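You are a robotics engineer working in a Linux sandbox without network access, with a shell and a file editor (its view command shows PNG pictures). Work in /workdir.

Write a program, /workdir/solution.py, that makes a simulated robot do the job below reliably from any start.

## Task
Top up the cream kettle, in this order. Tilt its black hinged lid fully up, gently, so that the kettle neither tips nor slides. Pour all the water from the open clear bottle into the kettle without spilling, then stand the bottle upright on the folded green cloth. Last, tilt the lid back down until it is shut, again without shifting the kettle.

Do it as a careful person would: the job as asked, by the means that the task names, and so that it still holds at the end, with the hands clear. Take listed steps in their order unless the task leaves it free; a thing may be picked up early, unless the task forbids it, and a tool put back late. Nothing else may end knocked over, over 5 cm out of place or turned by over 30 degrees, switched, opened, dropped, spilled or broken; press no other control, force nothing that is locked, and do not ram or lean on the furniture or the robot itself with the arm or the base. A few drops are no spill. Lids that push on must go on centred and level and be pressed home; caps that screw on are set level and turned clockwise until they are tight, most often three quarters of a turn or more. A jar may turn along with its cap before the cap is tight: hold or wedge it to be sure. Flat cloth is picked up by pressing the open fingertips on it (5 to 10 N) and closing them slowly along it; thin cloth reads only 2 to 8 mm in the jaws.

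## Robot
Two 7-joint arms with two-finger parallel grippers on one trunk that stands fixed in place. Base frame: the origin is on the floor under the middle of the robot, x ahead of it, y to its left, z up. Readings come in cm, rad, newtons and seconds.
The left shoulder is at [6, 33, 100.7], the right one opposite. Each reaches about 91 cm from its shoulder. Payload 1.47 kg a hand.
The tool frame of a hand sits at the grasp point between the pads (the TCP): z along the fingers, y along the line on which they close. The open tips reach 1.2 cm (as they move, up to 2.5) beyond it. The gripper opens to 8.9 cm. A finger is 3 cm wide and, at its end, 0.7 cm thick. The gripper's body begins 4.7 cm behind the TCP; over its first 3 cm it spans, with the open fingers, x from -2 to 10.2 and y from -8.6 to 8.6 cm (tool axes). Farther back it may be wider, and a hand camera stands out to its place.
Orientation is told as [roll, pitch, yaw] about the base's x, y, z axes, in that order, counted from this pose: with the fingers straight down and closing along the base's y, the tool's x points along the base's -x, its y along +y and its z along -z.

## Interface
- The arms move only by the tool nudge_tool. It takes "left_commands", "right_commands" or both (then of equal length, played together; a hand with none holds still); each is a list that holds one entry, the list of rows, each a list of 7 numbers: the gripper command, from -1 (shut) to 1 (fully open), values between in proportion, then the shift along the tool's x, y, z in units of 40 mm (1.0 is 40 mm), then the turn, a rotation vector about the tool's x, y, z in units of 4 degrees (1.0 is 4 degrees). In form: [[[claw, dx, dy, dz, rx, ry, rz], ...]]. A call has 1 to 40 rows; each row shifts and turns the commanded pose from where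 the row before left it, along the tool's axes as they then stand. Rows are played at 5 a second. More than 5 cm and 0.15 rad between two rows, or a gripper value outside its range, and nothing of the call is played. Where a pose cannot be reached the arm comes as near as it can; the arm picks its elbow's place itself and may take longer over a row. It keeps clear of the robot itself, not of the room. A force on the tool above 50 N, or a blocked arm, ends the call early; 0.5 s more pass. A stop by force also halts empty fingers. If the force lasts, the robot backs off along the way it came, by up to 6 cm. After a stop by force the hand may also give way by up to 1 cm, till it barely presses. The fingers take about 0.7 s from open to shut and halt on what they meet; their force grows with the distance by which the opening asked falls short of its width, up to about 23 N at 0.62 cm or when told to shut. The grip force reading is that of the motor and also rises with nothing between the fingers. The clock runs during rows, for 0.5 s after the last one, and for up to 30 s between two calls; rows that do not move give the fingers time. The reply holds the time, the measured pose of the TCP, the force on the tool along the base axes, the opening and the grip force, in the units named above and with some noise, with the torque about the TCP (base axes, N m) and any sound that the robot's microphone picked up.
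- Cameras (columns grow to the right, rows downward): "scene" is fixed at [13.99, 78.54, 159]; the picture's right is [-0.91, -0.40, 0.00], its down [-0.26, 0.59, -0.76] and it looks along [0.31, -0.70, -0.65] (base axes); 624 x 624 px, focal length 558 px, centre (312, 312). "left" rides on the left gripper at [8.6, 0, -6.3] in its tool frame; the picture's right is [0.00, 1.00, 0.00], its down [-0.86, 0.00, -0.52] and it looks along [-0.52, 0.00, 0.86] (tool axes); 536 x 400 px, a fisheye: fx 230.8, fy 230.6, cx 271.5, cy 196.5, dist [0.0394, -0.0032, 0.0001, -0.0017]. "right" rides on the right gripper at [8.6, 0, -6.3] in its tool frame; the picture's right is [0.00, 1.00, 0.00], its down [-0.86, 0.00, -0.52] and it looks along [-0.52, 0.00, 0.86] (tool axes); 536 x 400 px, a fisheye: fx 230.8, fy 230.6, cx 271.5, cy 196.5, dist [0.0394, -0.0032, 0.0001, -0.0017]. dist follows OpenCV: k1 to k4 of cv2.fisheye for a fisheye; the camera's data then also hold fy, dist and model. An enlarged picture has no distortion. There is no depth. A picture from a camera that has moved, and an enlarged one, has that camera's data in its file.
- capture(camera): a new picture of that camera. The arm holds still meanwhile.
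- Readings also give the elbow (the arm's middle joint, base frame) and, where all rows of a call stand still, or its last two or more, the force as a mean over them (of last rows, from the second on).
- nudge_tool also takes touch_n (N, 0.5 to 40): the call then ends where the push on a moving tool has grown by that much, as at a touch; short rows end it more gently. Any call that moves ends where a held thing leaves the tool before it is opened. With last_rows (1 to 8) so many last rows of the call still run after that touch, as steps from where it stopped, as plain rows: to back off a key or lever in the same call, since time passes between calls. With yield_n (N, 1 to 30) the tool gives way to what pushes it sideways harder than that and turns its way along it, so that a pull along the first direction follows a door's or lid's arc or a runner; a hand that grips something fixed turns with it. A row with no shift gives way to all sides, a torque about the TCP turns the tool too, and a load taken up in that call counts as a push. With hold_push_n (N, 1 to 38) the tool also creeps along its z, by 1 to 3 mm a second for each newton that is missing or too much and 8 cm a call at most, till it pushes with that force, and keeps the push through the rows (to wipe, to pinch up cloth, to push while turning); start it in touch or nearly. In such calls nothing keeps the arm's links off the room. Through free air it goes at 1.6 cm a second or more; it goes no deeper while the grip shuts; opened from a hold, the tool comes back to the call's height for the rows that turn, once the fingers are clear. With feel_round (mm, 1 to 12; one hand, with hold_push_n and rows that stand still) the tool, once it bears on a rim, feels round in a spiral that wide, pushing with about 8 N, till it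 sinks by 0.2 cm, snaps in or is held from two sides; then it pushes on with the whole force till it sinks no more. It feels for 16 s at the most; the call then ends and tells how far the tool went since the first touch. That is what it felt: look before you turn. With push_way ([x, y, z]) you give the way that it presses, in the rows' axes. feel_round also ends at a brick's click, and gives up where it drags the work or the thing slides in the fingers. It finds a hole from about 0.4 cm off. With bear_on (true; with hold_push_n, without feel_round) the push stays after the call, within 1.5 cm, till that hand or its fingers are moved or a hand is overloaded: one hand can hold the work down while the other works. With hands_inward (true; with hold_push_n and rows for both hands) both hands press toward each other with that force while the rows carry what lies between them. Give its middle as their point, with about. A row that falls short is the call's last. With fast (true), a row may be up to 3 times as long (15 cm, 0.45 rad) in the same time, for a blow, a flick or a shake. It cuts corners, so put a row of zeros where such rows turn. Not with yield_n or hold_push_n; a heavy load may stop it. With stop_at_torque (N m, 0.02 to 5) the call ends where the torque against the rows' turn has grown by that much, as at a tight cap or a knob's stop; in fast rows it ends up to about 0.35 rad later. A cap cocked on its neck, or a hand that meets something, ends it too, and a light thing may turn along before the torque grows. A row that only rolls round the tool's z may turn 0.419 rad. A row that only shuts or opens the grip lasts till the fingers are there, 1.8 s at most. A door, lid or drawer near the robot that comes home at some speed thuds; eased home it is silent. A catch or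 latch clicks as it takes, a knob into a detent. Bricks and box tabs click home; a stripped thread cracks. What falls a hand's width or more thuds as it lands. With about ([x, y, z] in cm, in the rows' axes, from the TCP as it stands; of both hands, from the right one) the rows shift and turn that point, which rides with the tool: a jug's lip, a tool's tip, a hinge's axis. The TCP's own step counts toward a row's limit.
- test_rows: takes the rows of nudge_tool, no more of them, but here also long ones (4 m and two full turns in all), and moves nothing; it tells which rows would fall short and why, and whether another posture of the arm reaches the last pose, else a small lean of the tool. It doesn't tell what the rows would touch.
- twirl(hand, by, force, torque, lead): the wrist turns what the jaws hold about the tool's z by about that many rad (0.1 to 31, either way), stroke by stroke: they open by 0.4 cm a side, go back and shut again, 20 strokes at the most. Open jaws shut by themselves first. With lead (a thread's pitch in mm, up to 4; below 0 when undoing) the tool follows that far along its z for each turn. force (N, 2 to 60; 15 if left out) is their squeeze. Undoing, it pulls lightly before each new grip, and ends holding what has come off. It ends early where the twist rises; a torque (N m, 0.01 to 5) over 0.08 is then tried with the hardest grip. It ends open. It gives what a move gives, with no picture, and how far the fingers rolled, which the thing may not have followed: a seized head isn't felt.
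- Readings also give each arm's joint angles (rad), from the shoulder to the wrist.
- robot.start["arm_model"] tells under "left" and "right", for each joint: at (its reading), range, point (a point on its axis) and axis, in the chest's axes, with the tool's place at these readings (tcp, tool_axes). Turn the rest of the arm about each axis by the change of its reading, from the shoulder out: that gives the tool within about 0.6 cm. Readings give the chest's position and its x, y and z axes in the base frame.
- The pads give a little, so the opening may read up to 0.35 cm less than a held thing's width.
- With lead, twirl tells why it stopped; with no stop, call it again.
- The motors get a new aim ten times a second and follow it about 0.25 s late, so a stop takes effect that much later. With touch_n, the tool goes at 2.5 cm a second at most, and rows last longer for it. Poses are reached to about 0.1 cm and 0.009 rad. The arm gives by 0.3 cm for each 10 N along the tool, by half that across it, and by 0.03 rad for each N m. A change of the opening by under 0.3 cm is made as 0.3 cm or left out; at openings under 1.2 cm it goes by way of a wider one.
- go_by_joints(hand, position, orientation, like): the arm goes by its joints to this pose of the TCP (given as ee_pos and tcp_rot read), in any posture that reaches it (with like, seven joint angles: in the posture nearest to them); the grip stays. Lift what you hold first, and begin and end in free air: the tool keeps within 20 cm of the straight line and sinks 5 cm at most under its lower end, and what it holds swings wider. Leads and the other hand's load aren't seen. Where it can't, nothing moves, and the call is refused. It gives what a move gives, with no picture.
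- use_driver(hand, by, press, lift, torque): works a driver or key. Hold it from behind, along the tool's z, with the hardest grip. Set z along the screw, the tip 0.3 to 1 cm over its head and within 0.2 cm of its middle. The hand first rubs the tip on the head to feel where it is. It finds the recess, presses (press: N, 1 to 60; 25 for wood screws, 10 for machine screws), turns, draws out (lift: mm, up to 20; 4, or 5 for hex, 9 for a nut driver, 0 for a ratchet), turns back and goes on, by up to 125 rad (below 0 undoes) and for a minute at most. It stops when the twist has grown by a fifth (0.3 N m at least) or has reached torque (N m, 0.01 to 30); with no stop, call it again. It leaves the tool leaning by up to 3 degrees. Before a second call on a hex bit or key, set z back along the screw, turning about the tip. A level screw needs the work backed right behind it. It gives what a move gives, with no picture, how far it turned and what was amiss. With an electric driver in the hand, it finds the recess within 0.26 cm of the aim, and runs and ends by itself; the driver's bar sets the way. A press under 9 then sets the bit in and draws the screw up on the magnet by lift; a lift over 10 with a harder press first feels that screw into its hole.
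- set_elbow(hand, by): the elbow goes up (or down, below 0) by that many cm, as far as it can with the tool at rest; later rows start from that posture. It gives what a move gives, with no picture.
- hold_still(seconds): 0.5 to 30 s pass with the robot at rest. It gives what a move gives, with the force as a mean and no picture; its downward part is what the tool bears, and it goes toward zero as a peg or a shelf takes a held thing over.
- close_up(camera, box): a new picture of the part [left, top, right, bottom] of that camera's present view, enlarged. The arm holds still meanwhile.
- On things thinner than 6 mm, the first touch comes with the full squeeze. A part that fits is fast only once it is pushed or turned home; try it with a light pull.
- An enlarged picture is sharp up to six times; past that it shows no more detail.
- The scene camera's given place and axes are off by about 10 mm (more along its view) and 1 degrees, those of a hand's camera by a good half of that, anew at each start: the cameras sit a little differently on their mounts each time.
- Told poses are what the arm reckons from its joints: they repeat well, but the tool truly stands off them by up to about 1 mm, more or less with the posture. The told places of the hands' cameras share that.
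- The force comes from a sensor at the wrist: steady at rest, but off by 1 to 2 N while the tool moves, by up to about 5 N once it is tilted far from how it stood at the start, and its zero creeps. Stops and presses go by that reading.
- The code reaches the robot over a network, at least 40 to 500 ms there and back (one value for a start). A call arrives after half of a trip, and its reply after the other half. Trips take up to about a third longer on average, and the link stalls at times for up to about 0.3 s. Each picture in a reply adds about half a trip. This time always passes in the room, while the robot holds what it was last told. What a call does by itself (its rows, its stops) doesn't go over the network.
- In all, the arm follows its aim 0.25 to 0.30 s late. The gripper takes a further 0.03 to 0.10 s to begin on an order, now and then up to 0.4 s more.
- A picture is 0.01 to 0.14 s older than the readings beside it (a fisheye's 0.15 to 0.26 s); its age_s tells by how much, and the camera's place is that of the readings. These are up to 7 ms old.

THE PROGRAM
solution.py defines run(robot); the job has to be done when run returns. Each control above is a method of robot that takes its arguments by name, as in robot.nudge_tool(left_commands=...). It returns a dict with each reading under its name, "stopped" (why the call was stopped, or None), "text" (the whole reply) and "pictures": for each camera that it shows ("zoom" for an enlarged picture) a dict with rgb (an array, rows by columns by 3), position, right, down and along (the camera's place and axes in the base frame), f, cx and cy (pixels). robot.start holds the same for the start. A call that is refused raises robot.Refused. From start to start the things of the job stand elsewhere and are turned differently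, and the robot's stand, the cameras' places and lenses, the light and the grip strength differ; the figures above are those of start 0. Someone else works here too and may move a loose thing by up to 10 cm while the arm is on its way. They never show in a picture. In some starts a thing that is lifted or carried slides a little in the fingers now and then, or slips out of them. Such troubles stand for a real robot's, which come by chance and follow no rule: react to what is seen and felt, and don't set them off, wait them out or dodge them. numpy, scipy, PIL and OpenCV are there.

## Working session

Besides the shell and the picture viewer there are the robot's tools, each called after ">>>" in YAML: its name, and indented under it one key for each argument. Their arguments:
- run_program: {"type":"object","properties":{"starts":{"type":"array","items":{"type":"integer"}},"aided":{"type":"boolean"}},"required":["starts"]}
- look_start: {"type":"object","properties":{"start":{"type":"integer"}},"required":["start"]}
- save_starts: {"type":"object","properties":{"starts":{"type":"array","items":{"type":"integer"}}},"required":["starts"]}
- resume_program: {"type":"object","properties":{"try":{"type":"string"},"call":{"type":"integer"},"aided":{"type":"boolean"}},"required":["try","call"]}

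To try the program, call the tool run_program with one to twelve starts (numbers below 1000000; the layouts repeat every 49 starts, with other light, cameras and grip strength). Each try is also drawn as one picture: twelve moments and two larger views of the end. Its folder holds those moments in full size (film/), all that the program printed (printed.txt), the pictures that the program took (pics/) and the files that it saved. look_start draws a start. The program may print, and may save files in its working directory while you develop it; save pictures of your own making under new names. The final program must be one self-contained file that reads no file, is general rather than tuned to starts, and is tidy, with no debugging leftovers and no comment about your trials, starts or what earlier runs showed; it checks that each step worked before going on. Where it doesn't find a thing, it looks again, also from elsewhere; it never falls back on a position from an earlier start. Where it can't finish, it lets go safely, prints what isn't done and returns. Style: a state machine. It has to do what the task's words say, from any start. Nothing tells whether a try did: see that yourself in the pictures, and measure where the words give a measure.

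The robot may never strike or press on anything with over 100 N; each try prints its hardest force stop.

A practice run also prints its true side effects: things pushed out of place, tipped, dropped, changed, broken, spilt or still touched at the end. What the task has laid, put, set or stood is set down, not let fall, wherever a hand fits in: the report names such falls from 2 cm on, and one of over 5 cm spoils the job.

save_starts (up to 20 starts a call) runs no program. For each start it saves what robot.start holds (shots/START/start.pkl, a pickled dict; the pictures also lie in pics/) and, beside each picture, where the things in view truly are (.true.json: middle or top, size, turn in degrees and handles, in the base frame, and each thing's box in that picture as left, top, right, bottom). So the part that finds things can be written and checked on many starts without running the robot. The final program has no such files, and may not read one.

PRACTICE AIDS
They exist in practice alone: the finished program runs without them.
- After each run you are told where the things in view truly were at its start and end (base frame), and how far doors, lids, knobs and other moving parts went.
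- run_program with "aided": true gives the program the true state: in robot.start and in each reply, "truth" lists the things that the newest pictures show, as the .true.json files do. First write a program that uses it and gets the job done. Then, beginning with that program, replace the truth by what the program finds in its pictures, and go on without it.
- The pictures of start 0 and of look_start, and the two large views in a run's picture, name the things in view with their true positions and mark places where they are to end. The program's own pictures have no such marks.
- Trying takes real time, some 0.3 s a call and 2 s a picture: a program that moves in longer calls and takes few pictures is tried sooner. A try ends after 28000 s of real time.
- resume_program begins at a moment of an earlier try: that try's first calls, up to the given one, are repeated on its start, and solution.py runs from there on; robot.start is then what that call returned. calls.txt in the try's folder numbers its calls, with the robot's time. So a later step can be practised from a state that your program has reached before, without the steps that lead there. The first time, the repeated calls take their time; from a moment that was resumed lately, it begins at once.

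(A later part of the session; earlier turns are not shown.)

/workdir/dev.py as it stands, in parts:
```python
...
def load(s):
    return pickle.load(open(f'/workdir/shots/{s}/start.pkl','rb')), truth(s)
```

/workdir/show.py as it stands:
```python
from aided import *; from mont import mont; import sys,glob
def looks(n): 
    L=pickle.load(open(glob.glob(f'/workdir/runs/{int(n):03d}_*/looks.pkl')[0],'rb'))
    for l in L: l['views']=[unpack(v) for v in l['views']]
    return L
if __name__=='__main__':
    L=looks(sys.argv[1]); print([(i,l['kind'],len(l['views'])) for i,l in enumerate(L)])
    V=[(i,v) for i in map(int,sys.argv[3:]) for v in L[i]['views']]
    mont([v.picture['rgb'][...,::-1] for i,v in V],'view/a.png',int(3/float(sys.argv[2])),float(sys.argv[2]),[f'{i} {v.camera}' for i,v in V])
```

View /workdir/view/a.png

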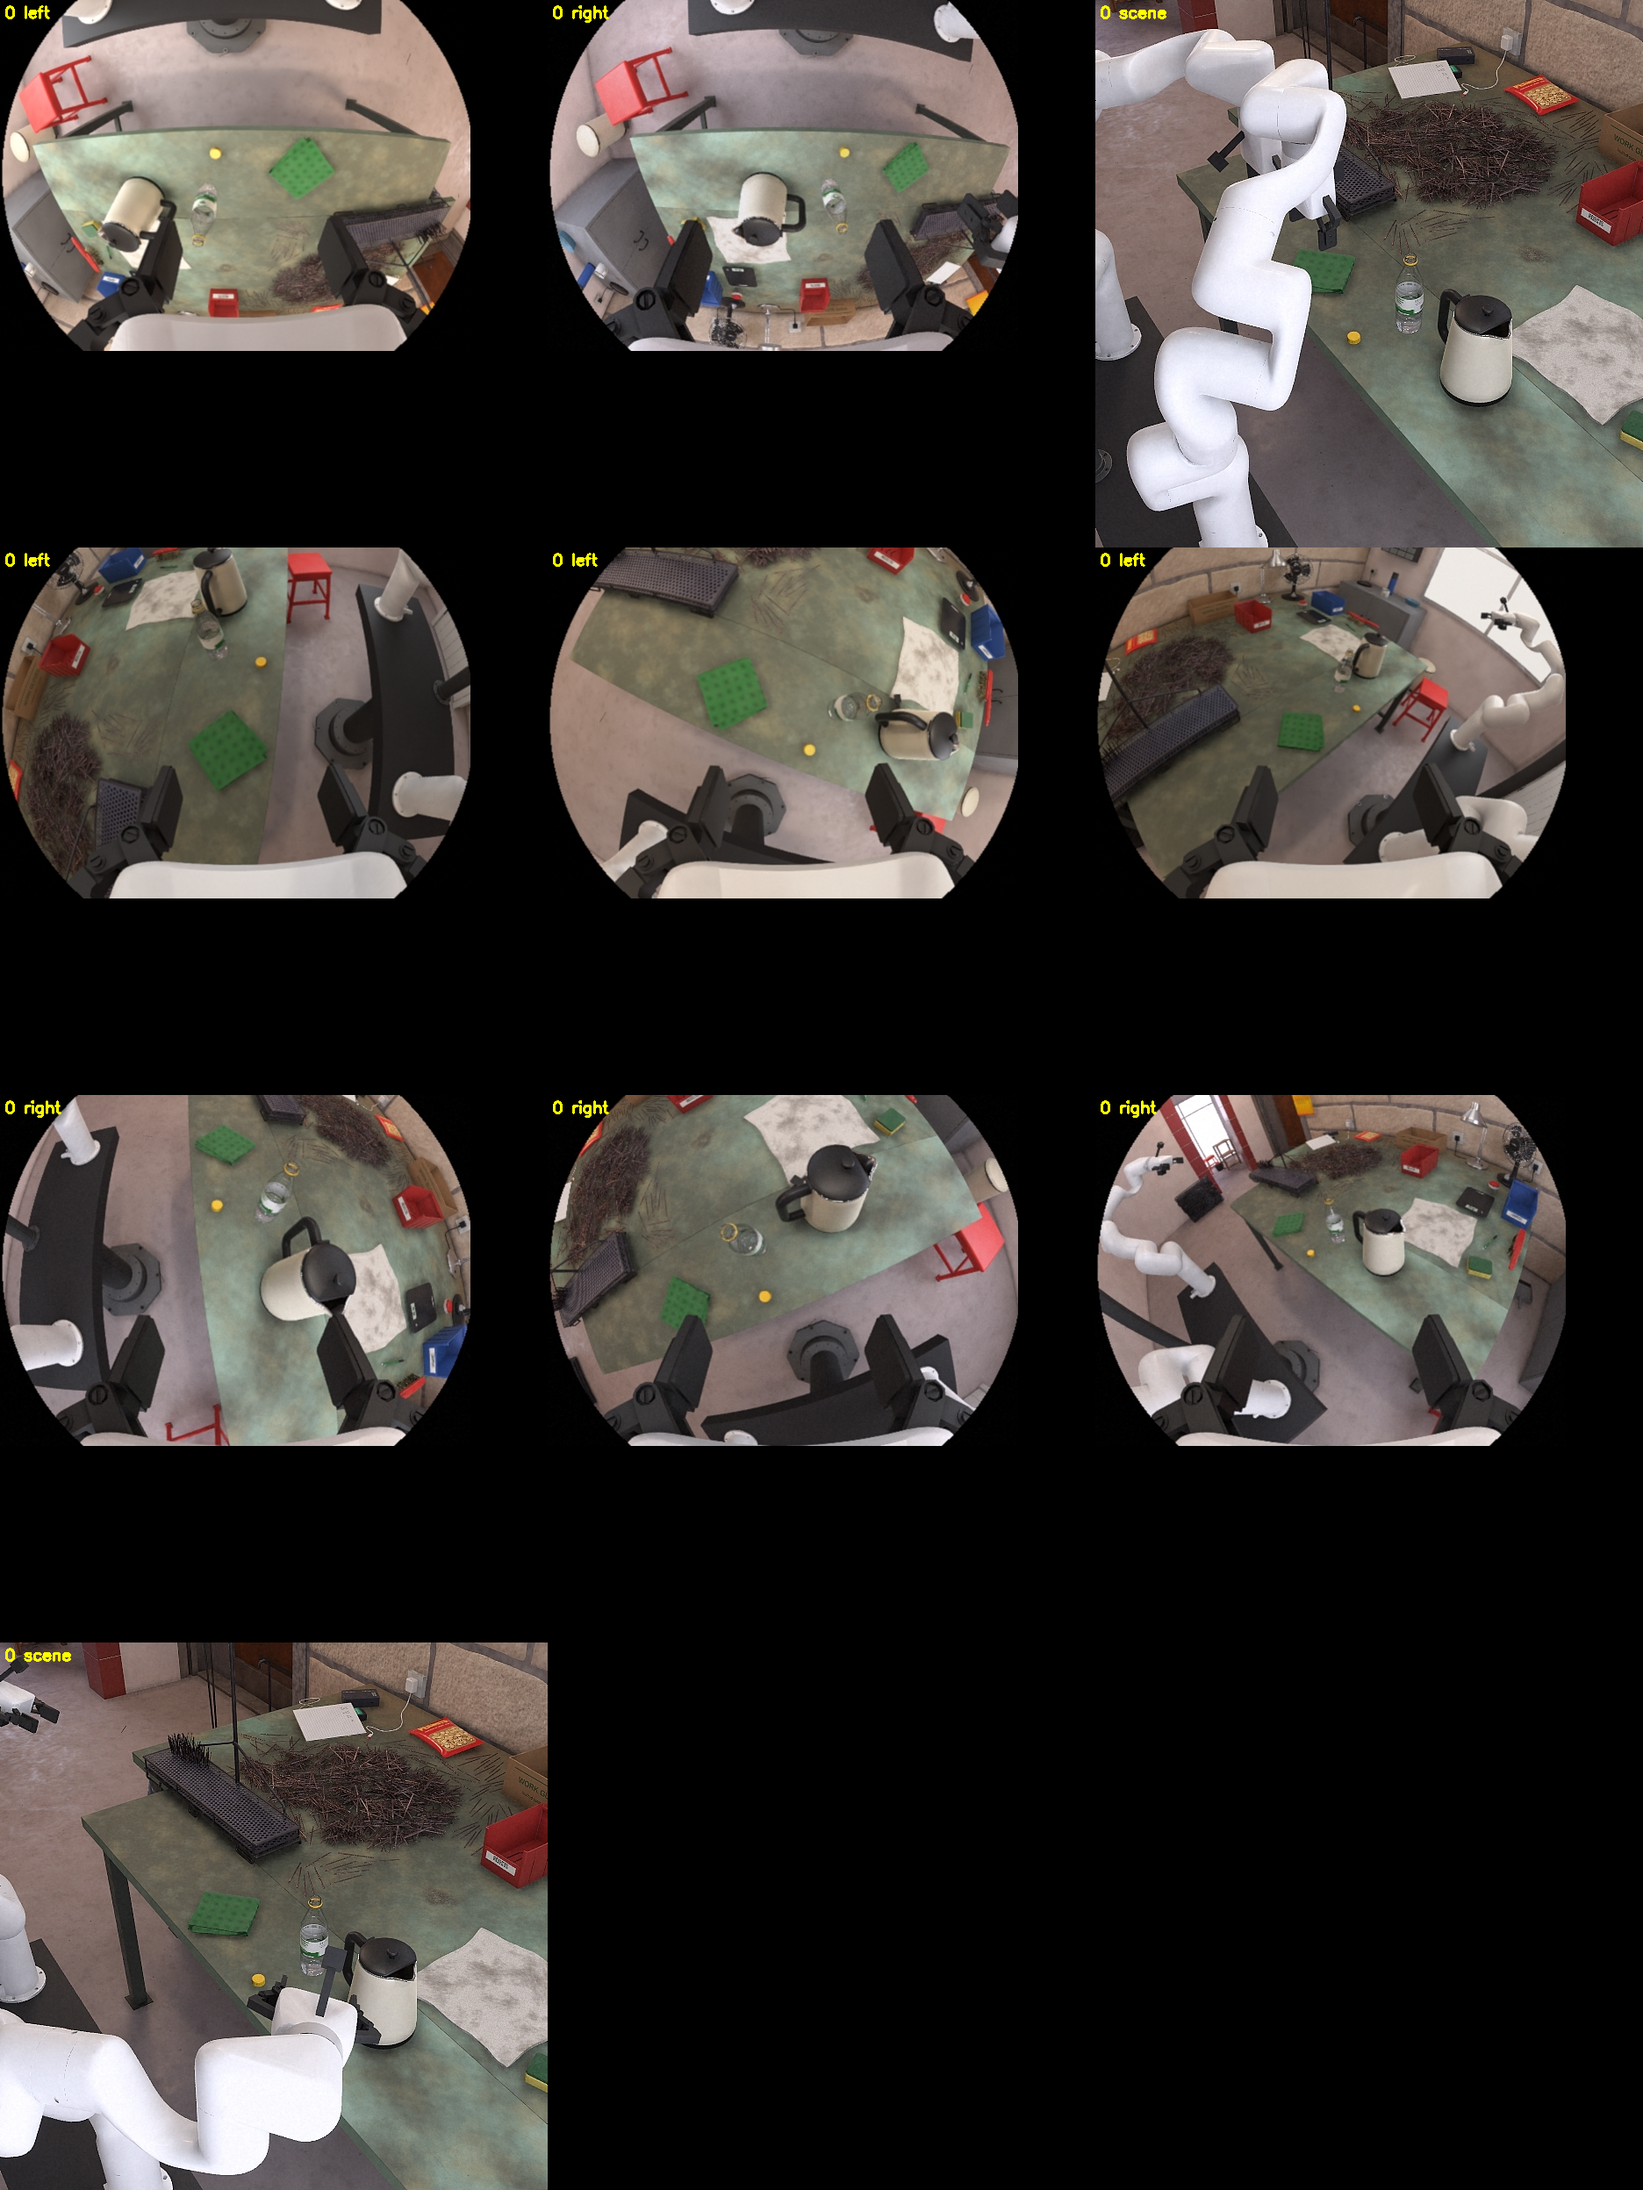

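```bash
cd /workdir; cat runs/022_start9/printed.txt | cut -c1-170; python - <<'E'
import pickle,numpy as np
L=pickle.load(open('/workdir/runs/022_start9/log.pkl','rb'))
d=[]
for a,b in zip(L,L[1:]):
    if a[0]=='nudge_tool' and b[0]=='hold_still':
        for h in ('left','right'):
            if h+'_commands' in a[1]: d.append(np.array(a[2][h+'_contact_force'])-b[2][h+'_mean force'])
d=np.array(d); print(len(d),d.std(0),np.abs(d).max(0), np.median(np.abs(d),0))
from collections import Counter
print(Counter(l[0] for l in L))
E
```

```text
0 s: survey the bench
60 s: look at what is left to do
66 s: tilt the lid up
    lid way {spin:2.01 lean:0.46 slip:0.0 score:1.0 hand:right} 
    swing 0.0 [-0.91  2.65  1.76] 2.48 [0. 0. 0.] lid -0.0 [68.5, -22.9, 85.8] 89.0 0
    swing 3.97 [0.64 2.62 0.16] 1.12 [-0.01  0.04  0.02] lid 3.7 [68.5, -22.9, 85.8] 89.0 0
    swing 7.94 [-0.88  0.21 -0.67] -0.51 [-0.    0.07  0.03] lid 7.8 [68.5, -23.0, 85.8] 90.0 0
    swing 11.91 [-0.33 -0.17 -0.39] -0.43 [-0.02  0.08  0.02] lid 11.6 [68.5, -23.0, 85.8] 89.0 0
    swing 15.88 [-0.69  0.01 -0.39] -0.32 [-0.02  0.07  0.01] lid 15.7 [68.5, -23.0, 85.8] 89.0 0
    swing 19.86 [-0.48 -0.1   0.12] 0.03 [-0.03  0.07  0.01] lid 19.5 [68.5, -23.0, 85.8] 89.0 0
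    swing 23.83 [-0.99 -0.23 -0.3 ] -0.38 [-0.04  0.07  0.01] lid 23.6 [68.5, -23.0, 85.8] 90.0 0
    swing 27.8 [ 0.03 -0.25 -0.09] -0.24 [-0.05  0.07  0.  ] lid 27.5 [68.5, -23.0, 85.8] 89.0 0
    swing 31.77 [ 0.38 -0.46  0.06] -0.3 [-0.05  0.07  0.  ] lid 31.5 [68.5, -23.1, 85.8] 89.0 0
    swing 35.74 [ 0.01 -1.16 -0.89] -1.46 [-0.05  0.06  0.  ] lid 35.4 [68.5, -23.1, 85.8] 89.0 0
    swing 39.71 [-0.5  -0.22  0.04] -0.17 [-0.05  0.04 -0.01] lid 39.3 [68.5, -23.1, 85.8] 89.0 0
    swing 43.68 [-1.05  0.37 -0.14] 0.25 [-0.05  0.04 -0.01] lid 43.2 [68.4, -23.1, 85.8] 89.0 0
    swing 47.65 [ 0.38  0.18 -1.33] -0.39 [-0.07  0.05 -0.01] lid 46.9 [68.4, -23.1, 85.8] 89.0 0
    swing 51.62 [-0.98 -0.1  -0.17] -0.16 [-0.06  0.05 -0.03] lid 51.1 [68.4, -23.1, 85.8] 89.0 0
    swing 55.6 [ 0.84 -0.91  1.12] -0.54 [-0.08  0.05 -0.03] lid 55.2 [68.4, -23.0, 85.8] 89.0 0
    swing 59.57 [-0.74 -0.43  0.14] -0.4 [-0.06  0.03 -0.02] lid 59.1 [68.4, -23.0, 85.8] 90.0 0
    swing 63.54 [-1.99 -0.34 -2.52] -0.74 [-0.07  0.03 -0.01] lid 62.9 [68.4, -23.0, 85.8] 90.0 0
    swing 67.51 [-0.69 -0.06 -0.24] -0.09 [-0.1   0.02 -0.05] lid 66.7 [68.4, -23.0, 85.8] 90.0 0
    swing 71.48 [ 1.36 -0.34 -0.26] -0.33 [-0.11  0.02 -0.05] lid 70.9 [68.4, -23.0, 85.8] 90.0 0
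    swing 75.45 [-0.37 -0.26 -0.13] -0.26 [-0.09  0.02 -0.06] lid 74.8 [68.4, -23.0, 85.8] 90.0 0
    swing 79.42 [-0.63 -0.01 -0.54] 0.05 [-0.1   0.01 -0.06] lid 78.7 [68.4, -23.0, 85.8] 90.0 0
    swing 80.4 [-0.13 -0.13  0.15] -0.15 [-0.11  0.01 -0.07] lid 79.5 [68.4, -23.0, 85.8] 90.0 0
    swing 81.2 [-0.44 -0.01 -0.19] 0.02 [-0.11  0.01 -0.06] lid 80.3 [68.4, -23.0, 85.8] 90.0 0
    swing 82.0 [-0.49  0.04 -0.27] 0.08 [-0.11  0.01 -0.07] lid 81.0 [68.4, -23.0, 85.8] 90.0 0
    swing 82.6 [-0.42 -0.08 -0.19] -0.05 [-0.12  0.01 -0.07] lid 81.7 [68.4, -23.0, 85.8] 90.0 0
    swing 83.2 [-1.33 -1.5   0.19] -1.52 [-0.13  0.01 -0.07] lid 82.0 [68.4, -23.0, 85.8] 90.0 0
    swing 83.8 [ 0.19 -0.26  0.55] -0.36 [-0.15 -0.01 -0.07] lid 82.0 [68.4, -22.9, 85.8] 91.0 0
196 s: look at what is left to do
209 s: take the bottle
    take way {facing:-0.19 score:1.0 hand:right pour:{facing:1.61 veer:-1.57 wary:0.09 score:1.0 hand:right}} 
    weight 1.88 
273 s: pour the water into the kettle
    poured [ 3.05 -1.48 -4.69] [ 3.06 -1.54 -4.74] [-0.49  0.72  0.17  1.43  1.24  2.12 -0.08] [-0.48  0.72  0.15  1.43  1.25  2.12 -0.07] 
    lighter 0.83 1.88 
356 s: stand the bottle down
    stand way {facing:0.89 score:1.0 hand:right} [58.8 25.5 78.1] 
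404 s: look at what is left to do
422 s: tilt the lid shut
    lid way {spin:1.96 lean:0.41 slip:0.0 score:1.0 hand:right} 
    route right [ 0.63  0.12 -0.65  1.61  0.26  1.07 -0.49] [ 0.48  0.11 -0.5   1.61  0.24  1.07 -0.48] 
    swing 81.9 [-0.18 -0.9  -5.44] -0.02 [0. 0. 0.] lid 82.0 [68.5, -22.9, 85.9] 90.0 1
    swing 77.93 [ 0.05  0.39 -8.7 ] -1.23 [-0.   -0.01 -0.08] lid 77.9 [68.5, -22.9, 85.9] 90.0 1
    swing 73.97 [ 0.42  1.98 -6.31] -2.15 [-0.   -0.01 -0.2 ] lid 73.3 [68.4, -22.9, 85.8] 90.0 0
    swing 70.0 [ 0.21  1.48 -6.48] -1.21 [ 0.    0.02 -0.29] lid 69.5 [68.4, -22.9, 85.8] 90.0 0
    swing 66.04 [-0.93  0.5  -0.8 ] -0.41 [ 0.01  0.04 -0.38] lid 65.8 [68.4, -23.0, 85.8] 91.0 0
    swing 62.07 [-0.32  0.26  2.92] -0.78 [-0.01  0.05 -0.39] lid 61.6 [68.4, -23.0, 85.8] 91.0 0
    swing 58.1 [-0.04  0.15  1.17] -0.43 [-0.01  0.05 -0.35] lid 58.0 [68.4, -23.0, 85.8] 91.0 0
    swing 54.14 [-0.38  0.32  0.54] -0.48 [-0.01  0.05 -0.33] lid 54.0 [68.4, -23.0, 85.8] 91.0 0
    swing 50.17 [-0.4  -0.18  0.55] -0.04 [-0.02  0.06 -0.32] lid 49.8 [68.4, -23.0, 85.8] 91.0 0
    swing 46.21 [-0.24 -0.14  0.46] -0.08 [-0.02  0.06 -0.32] lid 45.9 [68.4, -23.0, 85.8] 91.0 0
    swing 42.24 [0.81 0.05 0.46] -0.27 [-0.03  0.05 -0.31] lid 41.6 [68.4, -23.0, 85.8] 91.0 0
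    swing 38.27 [-0.72  0.17  0.37] -0.35 [-0.01  0.05 -0.3 ] lid 37.9 [68.4, -23.0, 85.8] 91.0 0
    swing 34.31 [-0.25  0.1   0.31] -0.28 [-0.02  0.06 -0.3 ] lid 33.8 [68.4, -23.0, 85.8] 91.0 0
    swing 30.34 [-0.48  0.34  0.35] -0.49 [-0.03  0.06 -0.29] lid 29.9 [68.4, -23.0, 85.8] 91.0 0
    swing 26.37 [-0.46  0.26  0.07] -0.23 [-0.03  0.06 -0.29] lid 25.9 [68.4, -23.0, 85.8] 91.0 0
    swing 22.41 [-0.28 -0.1   0.43] -0.27 [-0.04  0.07 -0.29] lid 22.0 [68.4, -23.0, 85.8] 91.0 0
    swing 18.44 [-0.55 -0.56 -0.21] 0.5 [-0.04  0.07 -0.28] lid 18.0 [68.4, -22.9, 85.8] 91.0 0
    swing 14.48 [2.11 0.3  0.49] -0.57 [-0.05  0.06 -0.28] lid 14.0 [68.4, -22.9, 85.8] 91.0 0
    swing 10.51 [ 0.19 -0.08  0.57] -0.46 [-0.02  0.06 -0.28] lid 10.0 [68.4, -22.9, 85.8] 91.0 0
    swing 6.54 [0.24 0.02 0.48] -0.44 [-0.02  0.06 -0.27] lid 6.2 [68.4, -22.9, 85.8] 91.0 0
    swing 2.58 [ 0.2  -0.26  0.2 ] -0.1 [-0.02  0.06 -0.26] lid 2.1 [68.4, -22.9, 85.8] 91.0 0
    swing 1.6 [ 0.03 -0.37 -0.88] 0.96 [-0.01  0.06 -0.26] lid 1.0 [68.4, -22.9, 85.8] 91.0 0
    swing 0.8 [-0.19 -1.2   0.02] 0.36 [-0.01  0.05 -0.27] lid 0.3 [68.4, -22.9, 85.8] 91.0 0
    swing 0.0 [-0.09 -0.7   1.49] -1.21 [-0.02  0.04 -0.27] lid -0.0 [68.4, -22.9, 85.8] 91.0 0
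    swing -0.6 [-3.07 -0.03  2.54] -2.43 [-0.02  0.03 -0.25] lid -0.0 [68.4, -22.9, 85.8] 91.0 0
547 s: look at what is left to do
58 [0.40600106 0.30742999 0.3826317 ] [1.43 1.01 1.66] [0.19 0.24 0.22]
Counter({'nudge_tool': 91, 'go_by_joints': 89, 'hold_still': 85, 'close_up': 38, 'capture': 29})
```

```bash
cd /workdir; python - <<'E'
import pickle,numpy as np
L=pickle.load(open('/workdir/runs/022_start9/log.pkl','rb'))
for i,(n,k,r) in enumerate(L):
    if n in('capture','close_up'): continue
    t=r['time_s']
    if 455<t<490 or 108<t<132:
        T={x['name']:x for x in r.get('truth',[])}
        rows=k.get('right_commands',[[]])[0]
        print(i,n,len(rows),t,r['right_ee_pos'],r['right_tcp_rot'],r['right_contact_force'],r['right_moment'],r['right_opening'],T.get('kettle lid',{}).get('handles'),T.get('kettle lid',{}).get('pivot'),np.round(np.sum(rows,0)[1:4]*4,2) if rows else '')
E
```

```text
73 nudge_tool 3 109.3 [68.11, -27.51, 100.03] [0.0, 0.459, -2.714] [0.2, 2.6, 0.9] [0.05, 0.12, 0.0] 2.36 [[68.4, -27.4, 98.2]] [68.5, -19.9, 95.9] [ 0.03  0.03 -0.  ]
74 hold_still 0 110.7 [68.11, -27.51, 100.03] [0.0, 0.459, -2.714] [0.3, 2.4, 0.9] [0.04, 0.12, 0.02] 2.36 [[68.4, -27.4, 98.2]] [68.5, -19.9, 95.9] 
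75 nudge_tool 3 112.2 [68.14, -27.26, 100.5] [0.066, 0.424, -2.688] [1.8, 2.5, -0.7] [0.23, 0.14, 0.0] 2.36 [[68.4, -27.2, 98.7]] [68.5, -19.9, 95.9] [ 0.36 -0.3  -0.44]
76 hold_still 0 113.6 [68.14, -27.26, 100.5] [0.066, 0.424, -2.688] [1.9, 2.6, -0.6] [0.24, 0.16, -0.03] 2.36 [[68.4, -27.2, 98.7]] [68.5, -19.9, 95.9] 
77 nudge_tool 3 115.1 [68.16, -26.96, 101.03] [0.137, 0.394, -2.658] [0.0, 0.9, -1.3] [0.07, 0.19, -0.12] 2.36 [[68.5, -27.1, 99.2]] [68.5, -20.0, 95.9] [ 0.37 -0.29 -0.41]
78 hold_still 0 116.5 [68.16, -26.96, 101.03] [0.138, 0.394, -2.656] [0.8, 0.2, -1.2] [0.01, 0.11, 0.02] 2.36 [[68.5, -27.1, 99.2]] [68.5, -20.0, 95.9] 
79 nudge_tool 3 118.0 [68.14, -26.6, 101.46] [0.201, 0.361, -2.637] [1.1, 0.0, -0.6] [-0.04, 0.06, -0.08] 2.36 [[68.5, -26.8, 99.7]] [68.5, -20.0, 95.9] [ 0.33 -0.27 -0.41]
80 hold_still 0 119.4 [68.14, -26.59, 101.48] [0.202, 0.36, -2.636] [0.8, -0.1, -1.0] [-0.06, 0.05, -0.06] 2.36 [[68.5, -26.8, 99.7]] [68.5, -20.0, 95.9] 
81 nudge_tool 3 120.8 [68.17, -26.19, 101.91] [0.269, 0.328, -2.615] [1.0, 0.4, -1.0] [-0.01, 0.05, -0.26] 2.36 [[68.5, -26.5, 100.1]] [68.5, -20.0, 95.9] [ 0.34 -0.27 -0.41]
82 hold_still 0 122.3 [68.17, -26.18, 101.91] [0.269, 0.328, -2.613] [0.4, 0.2, -0.9] [-0.04, 0.03, -0.24] 2.36 [[68.5, -26.5, 100.2]] [68.5, -20.0, 95.9] 
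83 nudge_tool 3 123.8 [68.14, -25.76, 102.31] [0.328, 0.293, -2.595] [1.1, -0.8, -0.1] [-0.12, 0.09, -0.06] 2.36 [[68.5, -26.3, 100.6]] [68.5, -20.0, 95.9] [ 0.33 -0.27 -0.41]
84 hold_still 0 125.2 [68.14, -25.76, 102.31] [0.328, 0.292, -2.595] [0.7, 0.1, -0.5] [-0.04, 0.05, -0.06] 2.36 [[68.5, -26.3, 100.6]] [68.5, -20.0, 95.9] 
85 nudge_tool 3 126.7 [68.13, -25.33, 102.68] [0.389, 0.257, -2.576] [0.6, 0.6, -0.6] [-0.05, 0.01, -0.2] 2.36 [[68.5, -25.9, 101.0]] [68.5, -20.0, 95.9] [ 0.34 -0.27 -0.42]
86 hold_still 0 128.1 [68.13, -25.3, 102.7] [0.391, 0.255, -2.576] [0.1, 0.0, -0.8] [-0.09, 0.02, -0.19] 2.36 [[68.5, -25.9, 101.0]] [68.5, -20.0, 95.9] 
87 nudge_tool 3 129.6 [68.15, -24.81, 103.04] [0.45, 0.215, -2.564] [0.9, 0.7, -0.8] [-0.08, 0.0, -0.07] 2.36 [[68.5, -25.6, 101.4]] [68.5, -20.0, 95.9] [ 0.33 -0.27 -0.42]
88 hold_still 0 131.0 [68.15, -24.81, 103.04] [0.45, 0.215, -2.564] [1.5, 0.0, -0.5] [-0.11, -0.02, -0.07] 2.36 [[68.5, -25.5, 101.4]] [68.5, -20.0, 95.9] 
265 nudge_tool 16 455.3 [68.35, -16.82, 103.97] [1.267, -0.298, -2.642] [1.0, 1.4, -0.9] [-0.18, -0.03, -0.22] 5.0 [[68.4, -18.7, 103.6]] [68.4, -19.9, 95.9] [ 0.08 -0.03  6.02]
266 hold_still 0 457.7 [68.34, -16.81, 103.97] [1.267, -0.298, -2.642] [1.0, 1.4, -0.8] [-0.16, -0.03, -0.22] 5.0 [[68.4, -18.7, 103.6]] [68.4, -19.9, 95.9] 
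267 nudge_tool 11 462.8 [68.31, -16.82, 103.84] [1.262, -0.299, -2.641] [0.7, 1.6, -1.2] [0.03, 0.15, -0.2] 2.36 [[68.4, -18.7, 103.6]] [68.4, -19.9, 95.9] [0. 0. 0.]
268 nudge_tool 3 464.4 [68.31, -16.93, 103.96] [1.269, -0.296, -2.644] [0.9, 0.6, -6.0] [0.19, 0.11, -0.2] 2.36 [[68.4, -18.8, 103.7]] [68.4, -20.0, 96.0] [-0.11  0.14 -0.03]
269 hold_still 0 465.9 [68.28, -16.94, 103.99] [1.267, -0.297, -2.642] [0.9, 0.4, -6.2] [0.23, 0.14, -0.22] 2.36 [[68.4, -18.8, 103.7]] [68.4, -20.0, 96.0] 
270 nudge_tool 3 467.3 [68.33, -17.48, 104.2] [1.202, -0.262, -2.626] [0.9, 1.4, -10.0] [0.1, 0.12, -0.18] 2.36 [[68.4, -19.3, 103.8]] [68.5, -20.0, 96.0] [-0.3   0.19  0.47]
271 hold_still 0 468.8 [68.32, -17.45, 104.18] [1.202, -0.262, -2.625] [1.1, 1.9, -9.4] [0.1, 0.12, -0.18] 2.36 [[68.4, -19.3, 103.8]] [68.5, -20.0, 96.0] 
272 nudge_tool 3 470.2 [68.29, -17.95, 104.24] [1.138, -0.225, -2.607] [1.6, 3.2, -7.3] [0.12, 0.1, -0.17] 2.36 [[68.4, -19.8, 103.7]] [68.4, -19.9, 95.9] [-0.28  0.15  0.48]
273 hold_still 0 471.7 [68.28, -17.98, 104.24] [1.139, -0.225, -2.607] [1.5, 3.3, -7.1] [0.13, 0.09, -0.18] 2.36 [[68.4, -19.8, 103.7]] [68.4, -19.9, 95.9] 
274 nudge_tool 3 473.1 [68.3, -18.53, 104.31] [1.082, -0.192, -2.595] [1.4, 2.8, -7.0] [0.1, 0.25, -0.15] 2.36 [[68.4, -20.3, 103.7]] [68.4, -19.9, 95.9] [-0.27  0.18  0.46]
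275 hold_still 0 474.6 [68.3, -18.52, 104.31] [1.084, -0.194, -2.594] [1.3, 2.7, -7.3] [0.09, 0.24, -0.15] 2.36 [[68.4, -20.3, 103.7]] [68.4, -19.9, 95.9] 
276 nudge_tool 3 476.0 [68.3, -19.14, 104.37] [1.028, -0.157, -2.583] [-0.1, 2.1, -3.1] [-0.01, 0.22, -0.1] 2.36 [[68.4, -20.9, 103.6]] [68.4, -19.9, 95.9] [-0.28  0.18  0.47]
277 hold_still 0 477.5 [68.29, -19.12, 104.37] [1.032, -0.159, -2.583] [0.3, 1.3, -0.9] [-0.1, 0.16, -0.15] 2.36 [[68.4, -20.8, 103.6]] [68.4, -19.9, 95.9] 
278 nudge_tool 3 479.7 [68.31, -19.75, 104.39] [0.969, -0.12, -2.576] [-0.1, 1.3, 1.5] [-0.12, 0.12, -0.11] 2.36 [[68.4, -21.4, 103.5]] [68.4, -19.9, 95.9] [-0.32  0.24  0.44]
279 hold_still 0 481.2 [68.31, -19.75, 104.39] [0.969, -0.12, -2.576] [0.7, 1.2, 2.3] [-0.14, 0.12, -0.12] 2.36 [[68.4, -21.4, 103.5]] [68.4, -19.9, 95.9] 
280 nudge_tool 3 482.6 [68.31, -20.28, 104.4] [0.915, -0.086, -2.569] [1.3, 0.7, 1.1] [-0.14, 0.05, -0.08] 2.36 [[68.4, -21.9, 103.4]] [68.4, -19.9, 95.9] [-0.32  0.29  0.41]
281 hold_still 0 484.1 [68.31, -20.28, 104.4] [0.916, -0.085, -2.569] [0.8, 1.2, 0.4] [-0.12, 0.1, -0.11] 2.36 [[68.4, -21.9, 103.4]] [68.4, -19.9, 95.9] 
282 nudge_tool 3 485.5 [68.32, -20.9, 104.36] [0.855, -0.049, -2.568] [0.1, 1.2, 0.3] [-0.1, -0.04, -0.18] 2.36 [[68.4, -22.4, 103.3]] [68.4, -19.9, 95.9] [-0.31  0.27  0.43]
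283 hold_still 0 487.0 [68.32, -20.89, 104.36] [0.855, -0.049, -2.568] [0.6, 1.2, 0.1] [-0.11, -0.02, -0.16] 2.36 [[68.4, -22.4, 103.3]] [68.4, -19.9, 95.9] 
284 nudge_tool 3 488.4 [68.31, -21.51, 104.28] [0.794, -0.01, -2.564] [0.8, 0.8, 0.2] [-0.14, 0.09, -0.13] 2.36 [[68.4, -23.0, 103.1]] [68.4, -19.9, 95.9] [-0.31  0.26  0.43]
285 hold_still 0 489.9 [68.31, -21.5, 104.28] [0.794, -0.009, -2.564] [0.5, 0.5, 0.0] [-0.15, 0.06, -0.09] 2.36 [[68.4, -22.9, 103.1]] [68.4, -19.9, 95.9] 
```

```bash
cd /workdir; python - <<'E'
import pickle,numpy as np
L=pickle.load(open('/workdir/runs/022_start9/log.pkl','rb'))
for n in('capture','close_up','go_by_joints'):
    r=[l for l in L if l[0]==n][3][2]; print(n,list(r)); print(r['text'][:300])
for t in L[100][2]['truth']: print(t)
E
python show.py 22 0.8 2 4 6 18
```

```text
capture ['stopped', 'text', 'taken', 'truth']
taken
close_up ['stopped', 'text', '4.78 times; it has an f, cx and cy of its own', 'truth']
4.78 times; it has an f, cx and cy of its own
go_by_joints ['stopped', 'text', 'time_s', 'left_ee_pos', 'left_tcp_rot', 'left_contact_force', 'left_moment', 'left_opening', 'left_finger_force', 'left_joint angles', 'left_elbow', 'right_ee_pos', 'right_tcp_rot', 'right_contact_force', 'right_moment', 'right_opening', 'right_finger_force', 'right_joint angles', 'right_elbow', 'chest position', 'chest axes', 'truth']
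time_s: 6.3
left_ee_pos: [30.29, 52.55, 127.87]
left_tcp_rot: [0.517, 1.145, 2.813]
left_contact_force: [-0.3, 0.1, -0.1]
left_moment: [-0.01, 0.01, 0.03]
left_opening: 8.88
left_finger_force: 0.1
left_joint angles: [0.03, -0.634, -0.949, 1.854, 0.712, 1.785, -1.318]
left_elbow: [-8.68, 37.71, 126.0
{'name': 'kettle lid', 'centre': [68.4, -23.7, 100.4], 'handles': [[68.4, -22.9, 103.1]], 'moves': 'turns', 'axis': [-1.0, 0.01, 0.0], 'pivot': [68.5, -20.1, 95.9], 'now': 51.1, 'shut_open': [0.0, 82.0]}
{'name': 'water bottle', 'centre': [66.5, -3.3, 86.6], 'size': [6.4, 6.4, 21.3], 'yaw': -85.0, 'tilt': 0, 'foot_top_z': [76.0, 97.3]}
{'name': 'kettle', 'centre': [68.4, -23.1, 85.8], 'size': [21.9, 15.6, 19.6], 'yaw': 89.0, 'tilt': 0, 'foot_top_z': [76.0, 95.6], 'handles': [[68.5, -13.7, 87.3]]}
{'name': 'folded cleaning cloth', 'centre': [58.8, 25.5, 77.0], 'size': [16.1, 16.8, 2.0], 'yaw': -45.0, 'tilt': 0, 'foot_top_z': [75.9, 78.1]}
{'name': 'lid', 'centre': [53.0, 0.0, 76.6], 'size': [3.2, 3.2, 1.3], 'yaw': -90.0, 'tilt': 0, 'foot_top_z': [76.0, 77.3]}
{'name': 'stained cotton rag', 'centre': [97.1, -33.7, 76.3], 'corners': [[114.4, -48.0, 76.5], [110.3, -15.5, 76.3], [77.8, -18.4, 76.7], [81.9, -50.7, 76.4]], 'top_z': 76.7, 'own_corners': [[77.8, -18.4, 76.7], [81.9, -50.7, 76.4], [114.4, -48.0, 76.5], [110.3, -15.5, 76.3]], 'lies_open': 1.0}
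[(0, 'calibrate', 10), (1, 'wide', 3), (2, 'kettle', 3), (3, 'kettle', 3), (4, 'kettle', 3), (5, 'wide', 3), (6, 'kettle', 3), (7, 'bottle', 3), (8, 'bottle', 3), (9, 'kettle', 3), (10, 'held', 3), (11, 'held', 3), (12, 'cloth', 3), (13, 'cloth', 3), (14, 'held', 3), (15, 'wide', 3), (16, 'kettle', 3), (17, 'kettle', 3), (18, 'kettle', 3), (19, 'wide', 3), (20, 'kettle', 3)]
```

View /workdir/view/a.png

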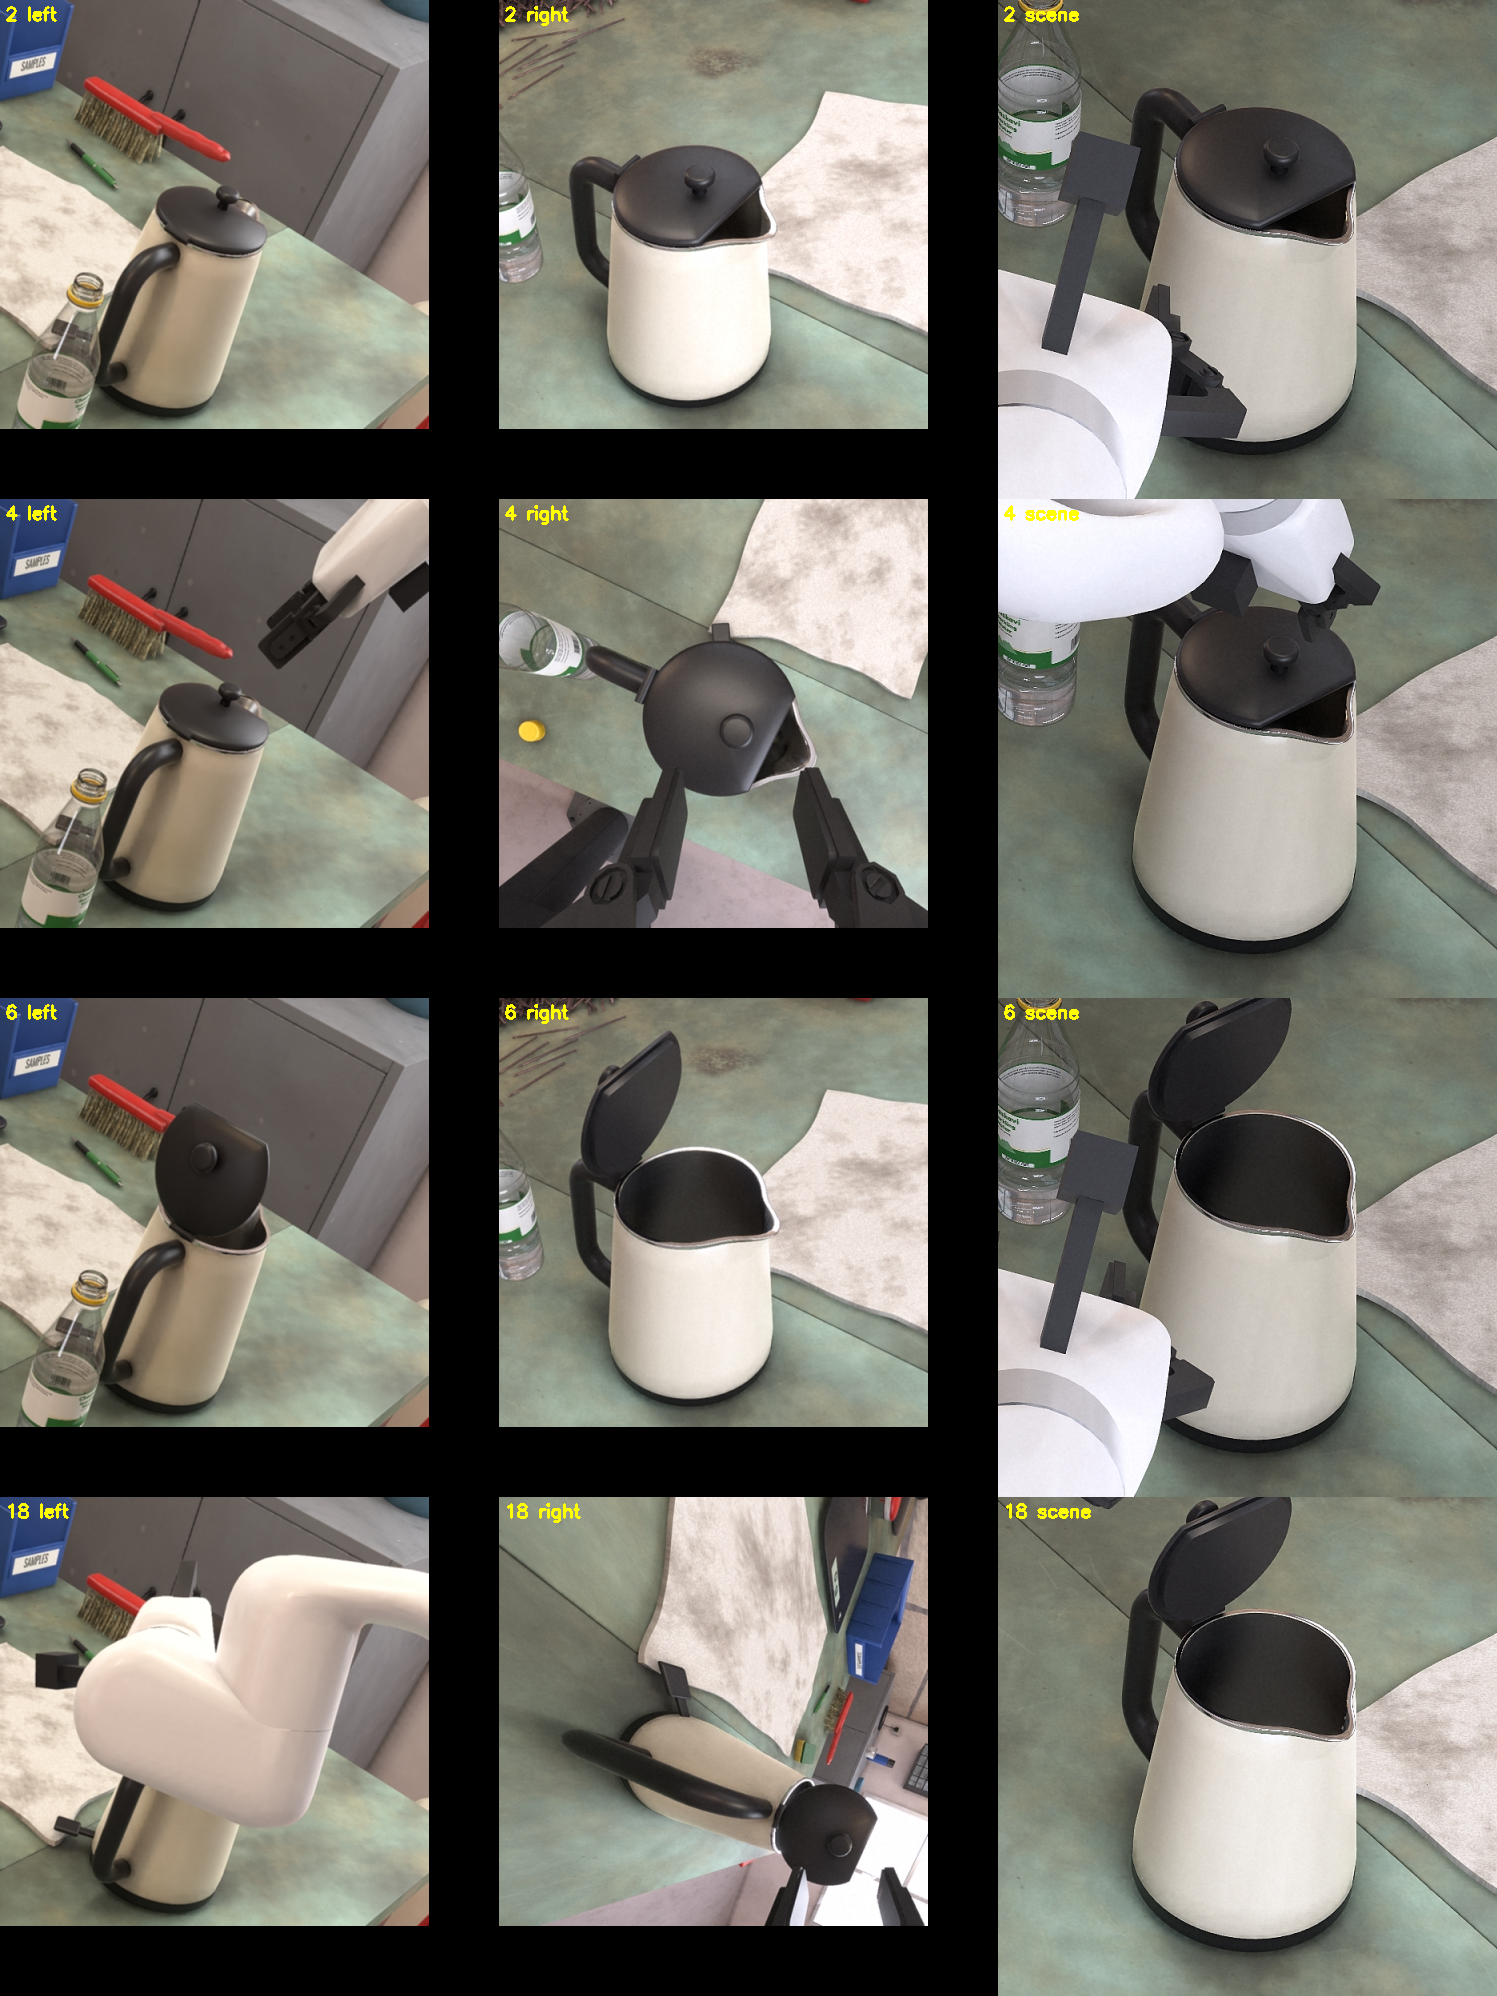

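```bash
cd /workdir; python show.py 22 0.8 8 10 11 14
```

```text
[(0, 'calibrate', 10), (1, 'wide', 3), (2, 'kettle', 3), (3, 'kettle', 3), (4, 'kettle', 3), (5, 'wide', 3), (6, 'kettle', 3), (7, 'bottle', 3), (8, 'bottle', 3), (9, 'kettle', 3), (10, 'held', 3), (11, 'held', 3), (12, 'cloth', 3), (13, 'cloth', 3), (14, 'held', 3), (15, 'wide', 3), (16, 'kettle', 3), (17, 'kettle', 3), (18, 'kettle', 3), (19, 'wide', 3), (20, 'kettle', 3)]
```

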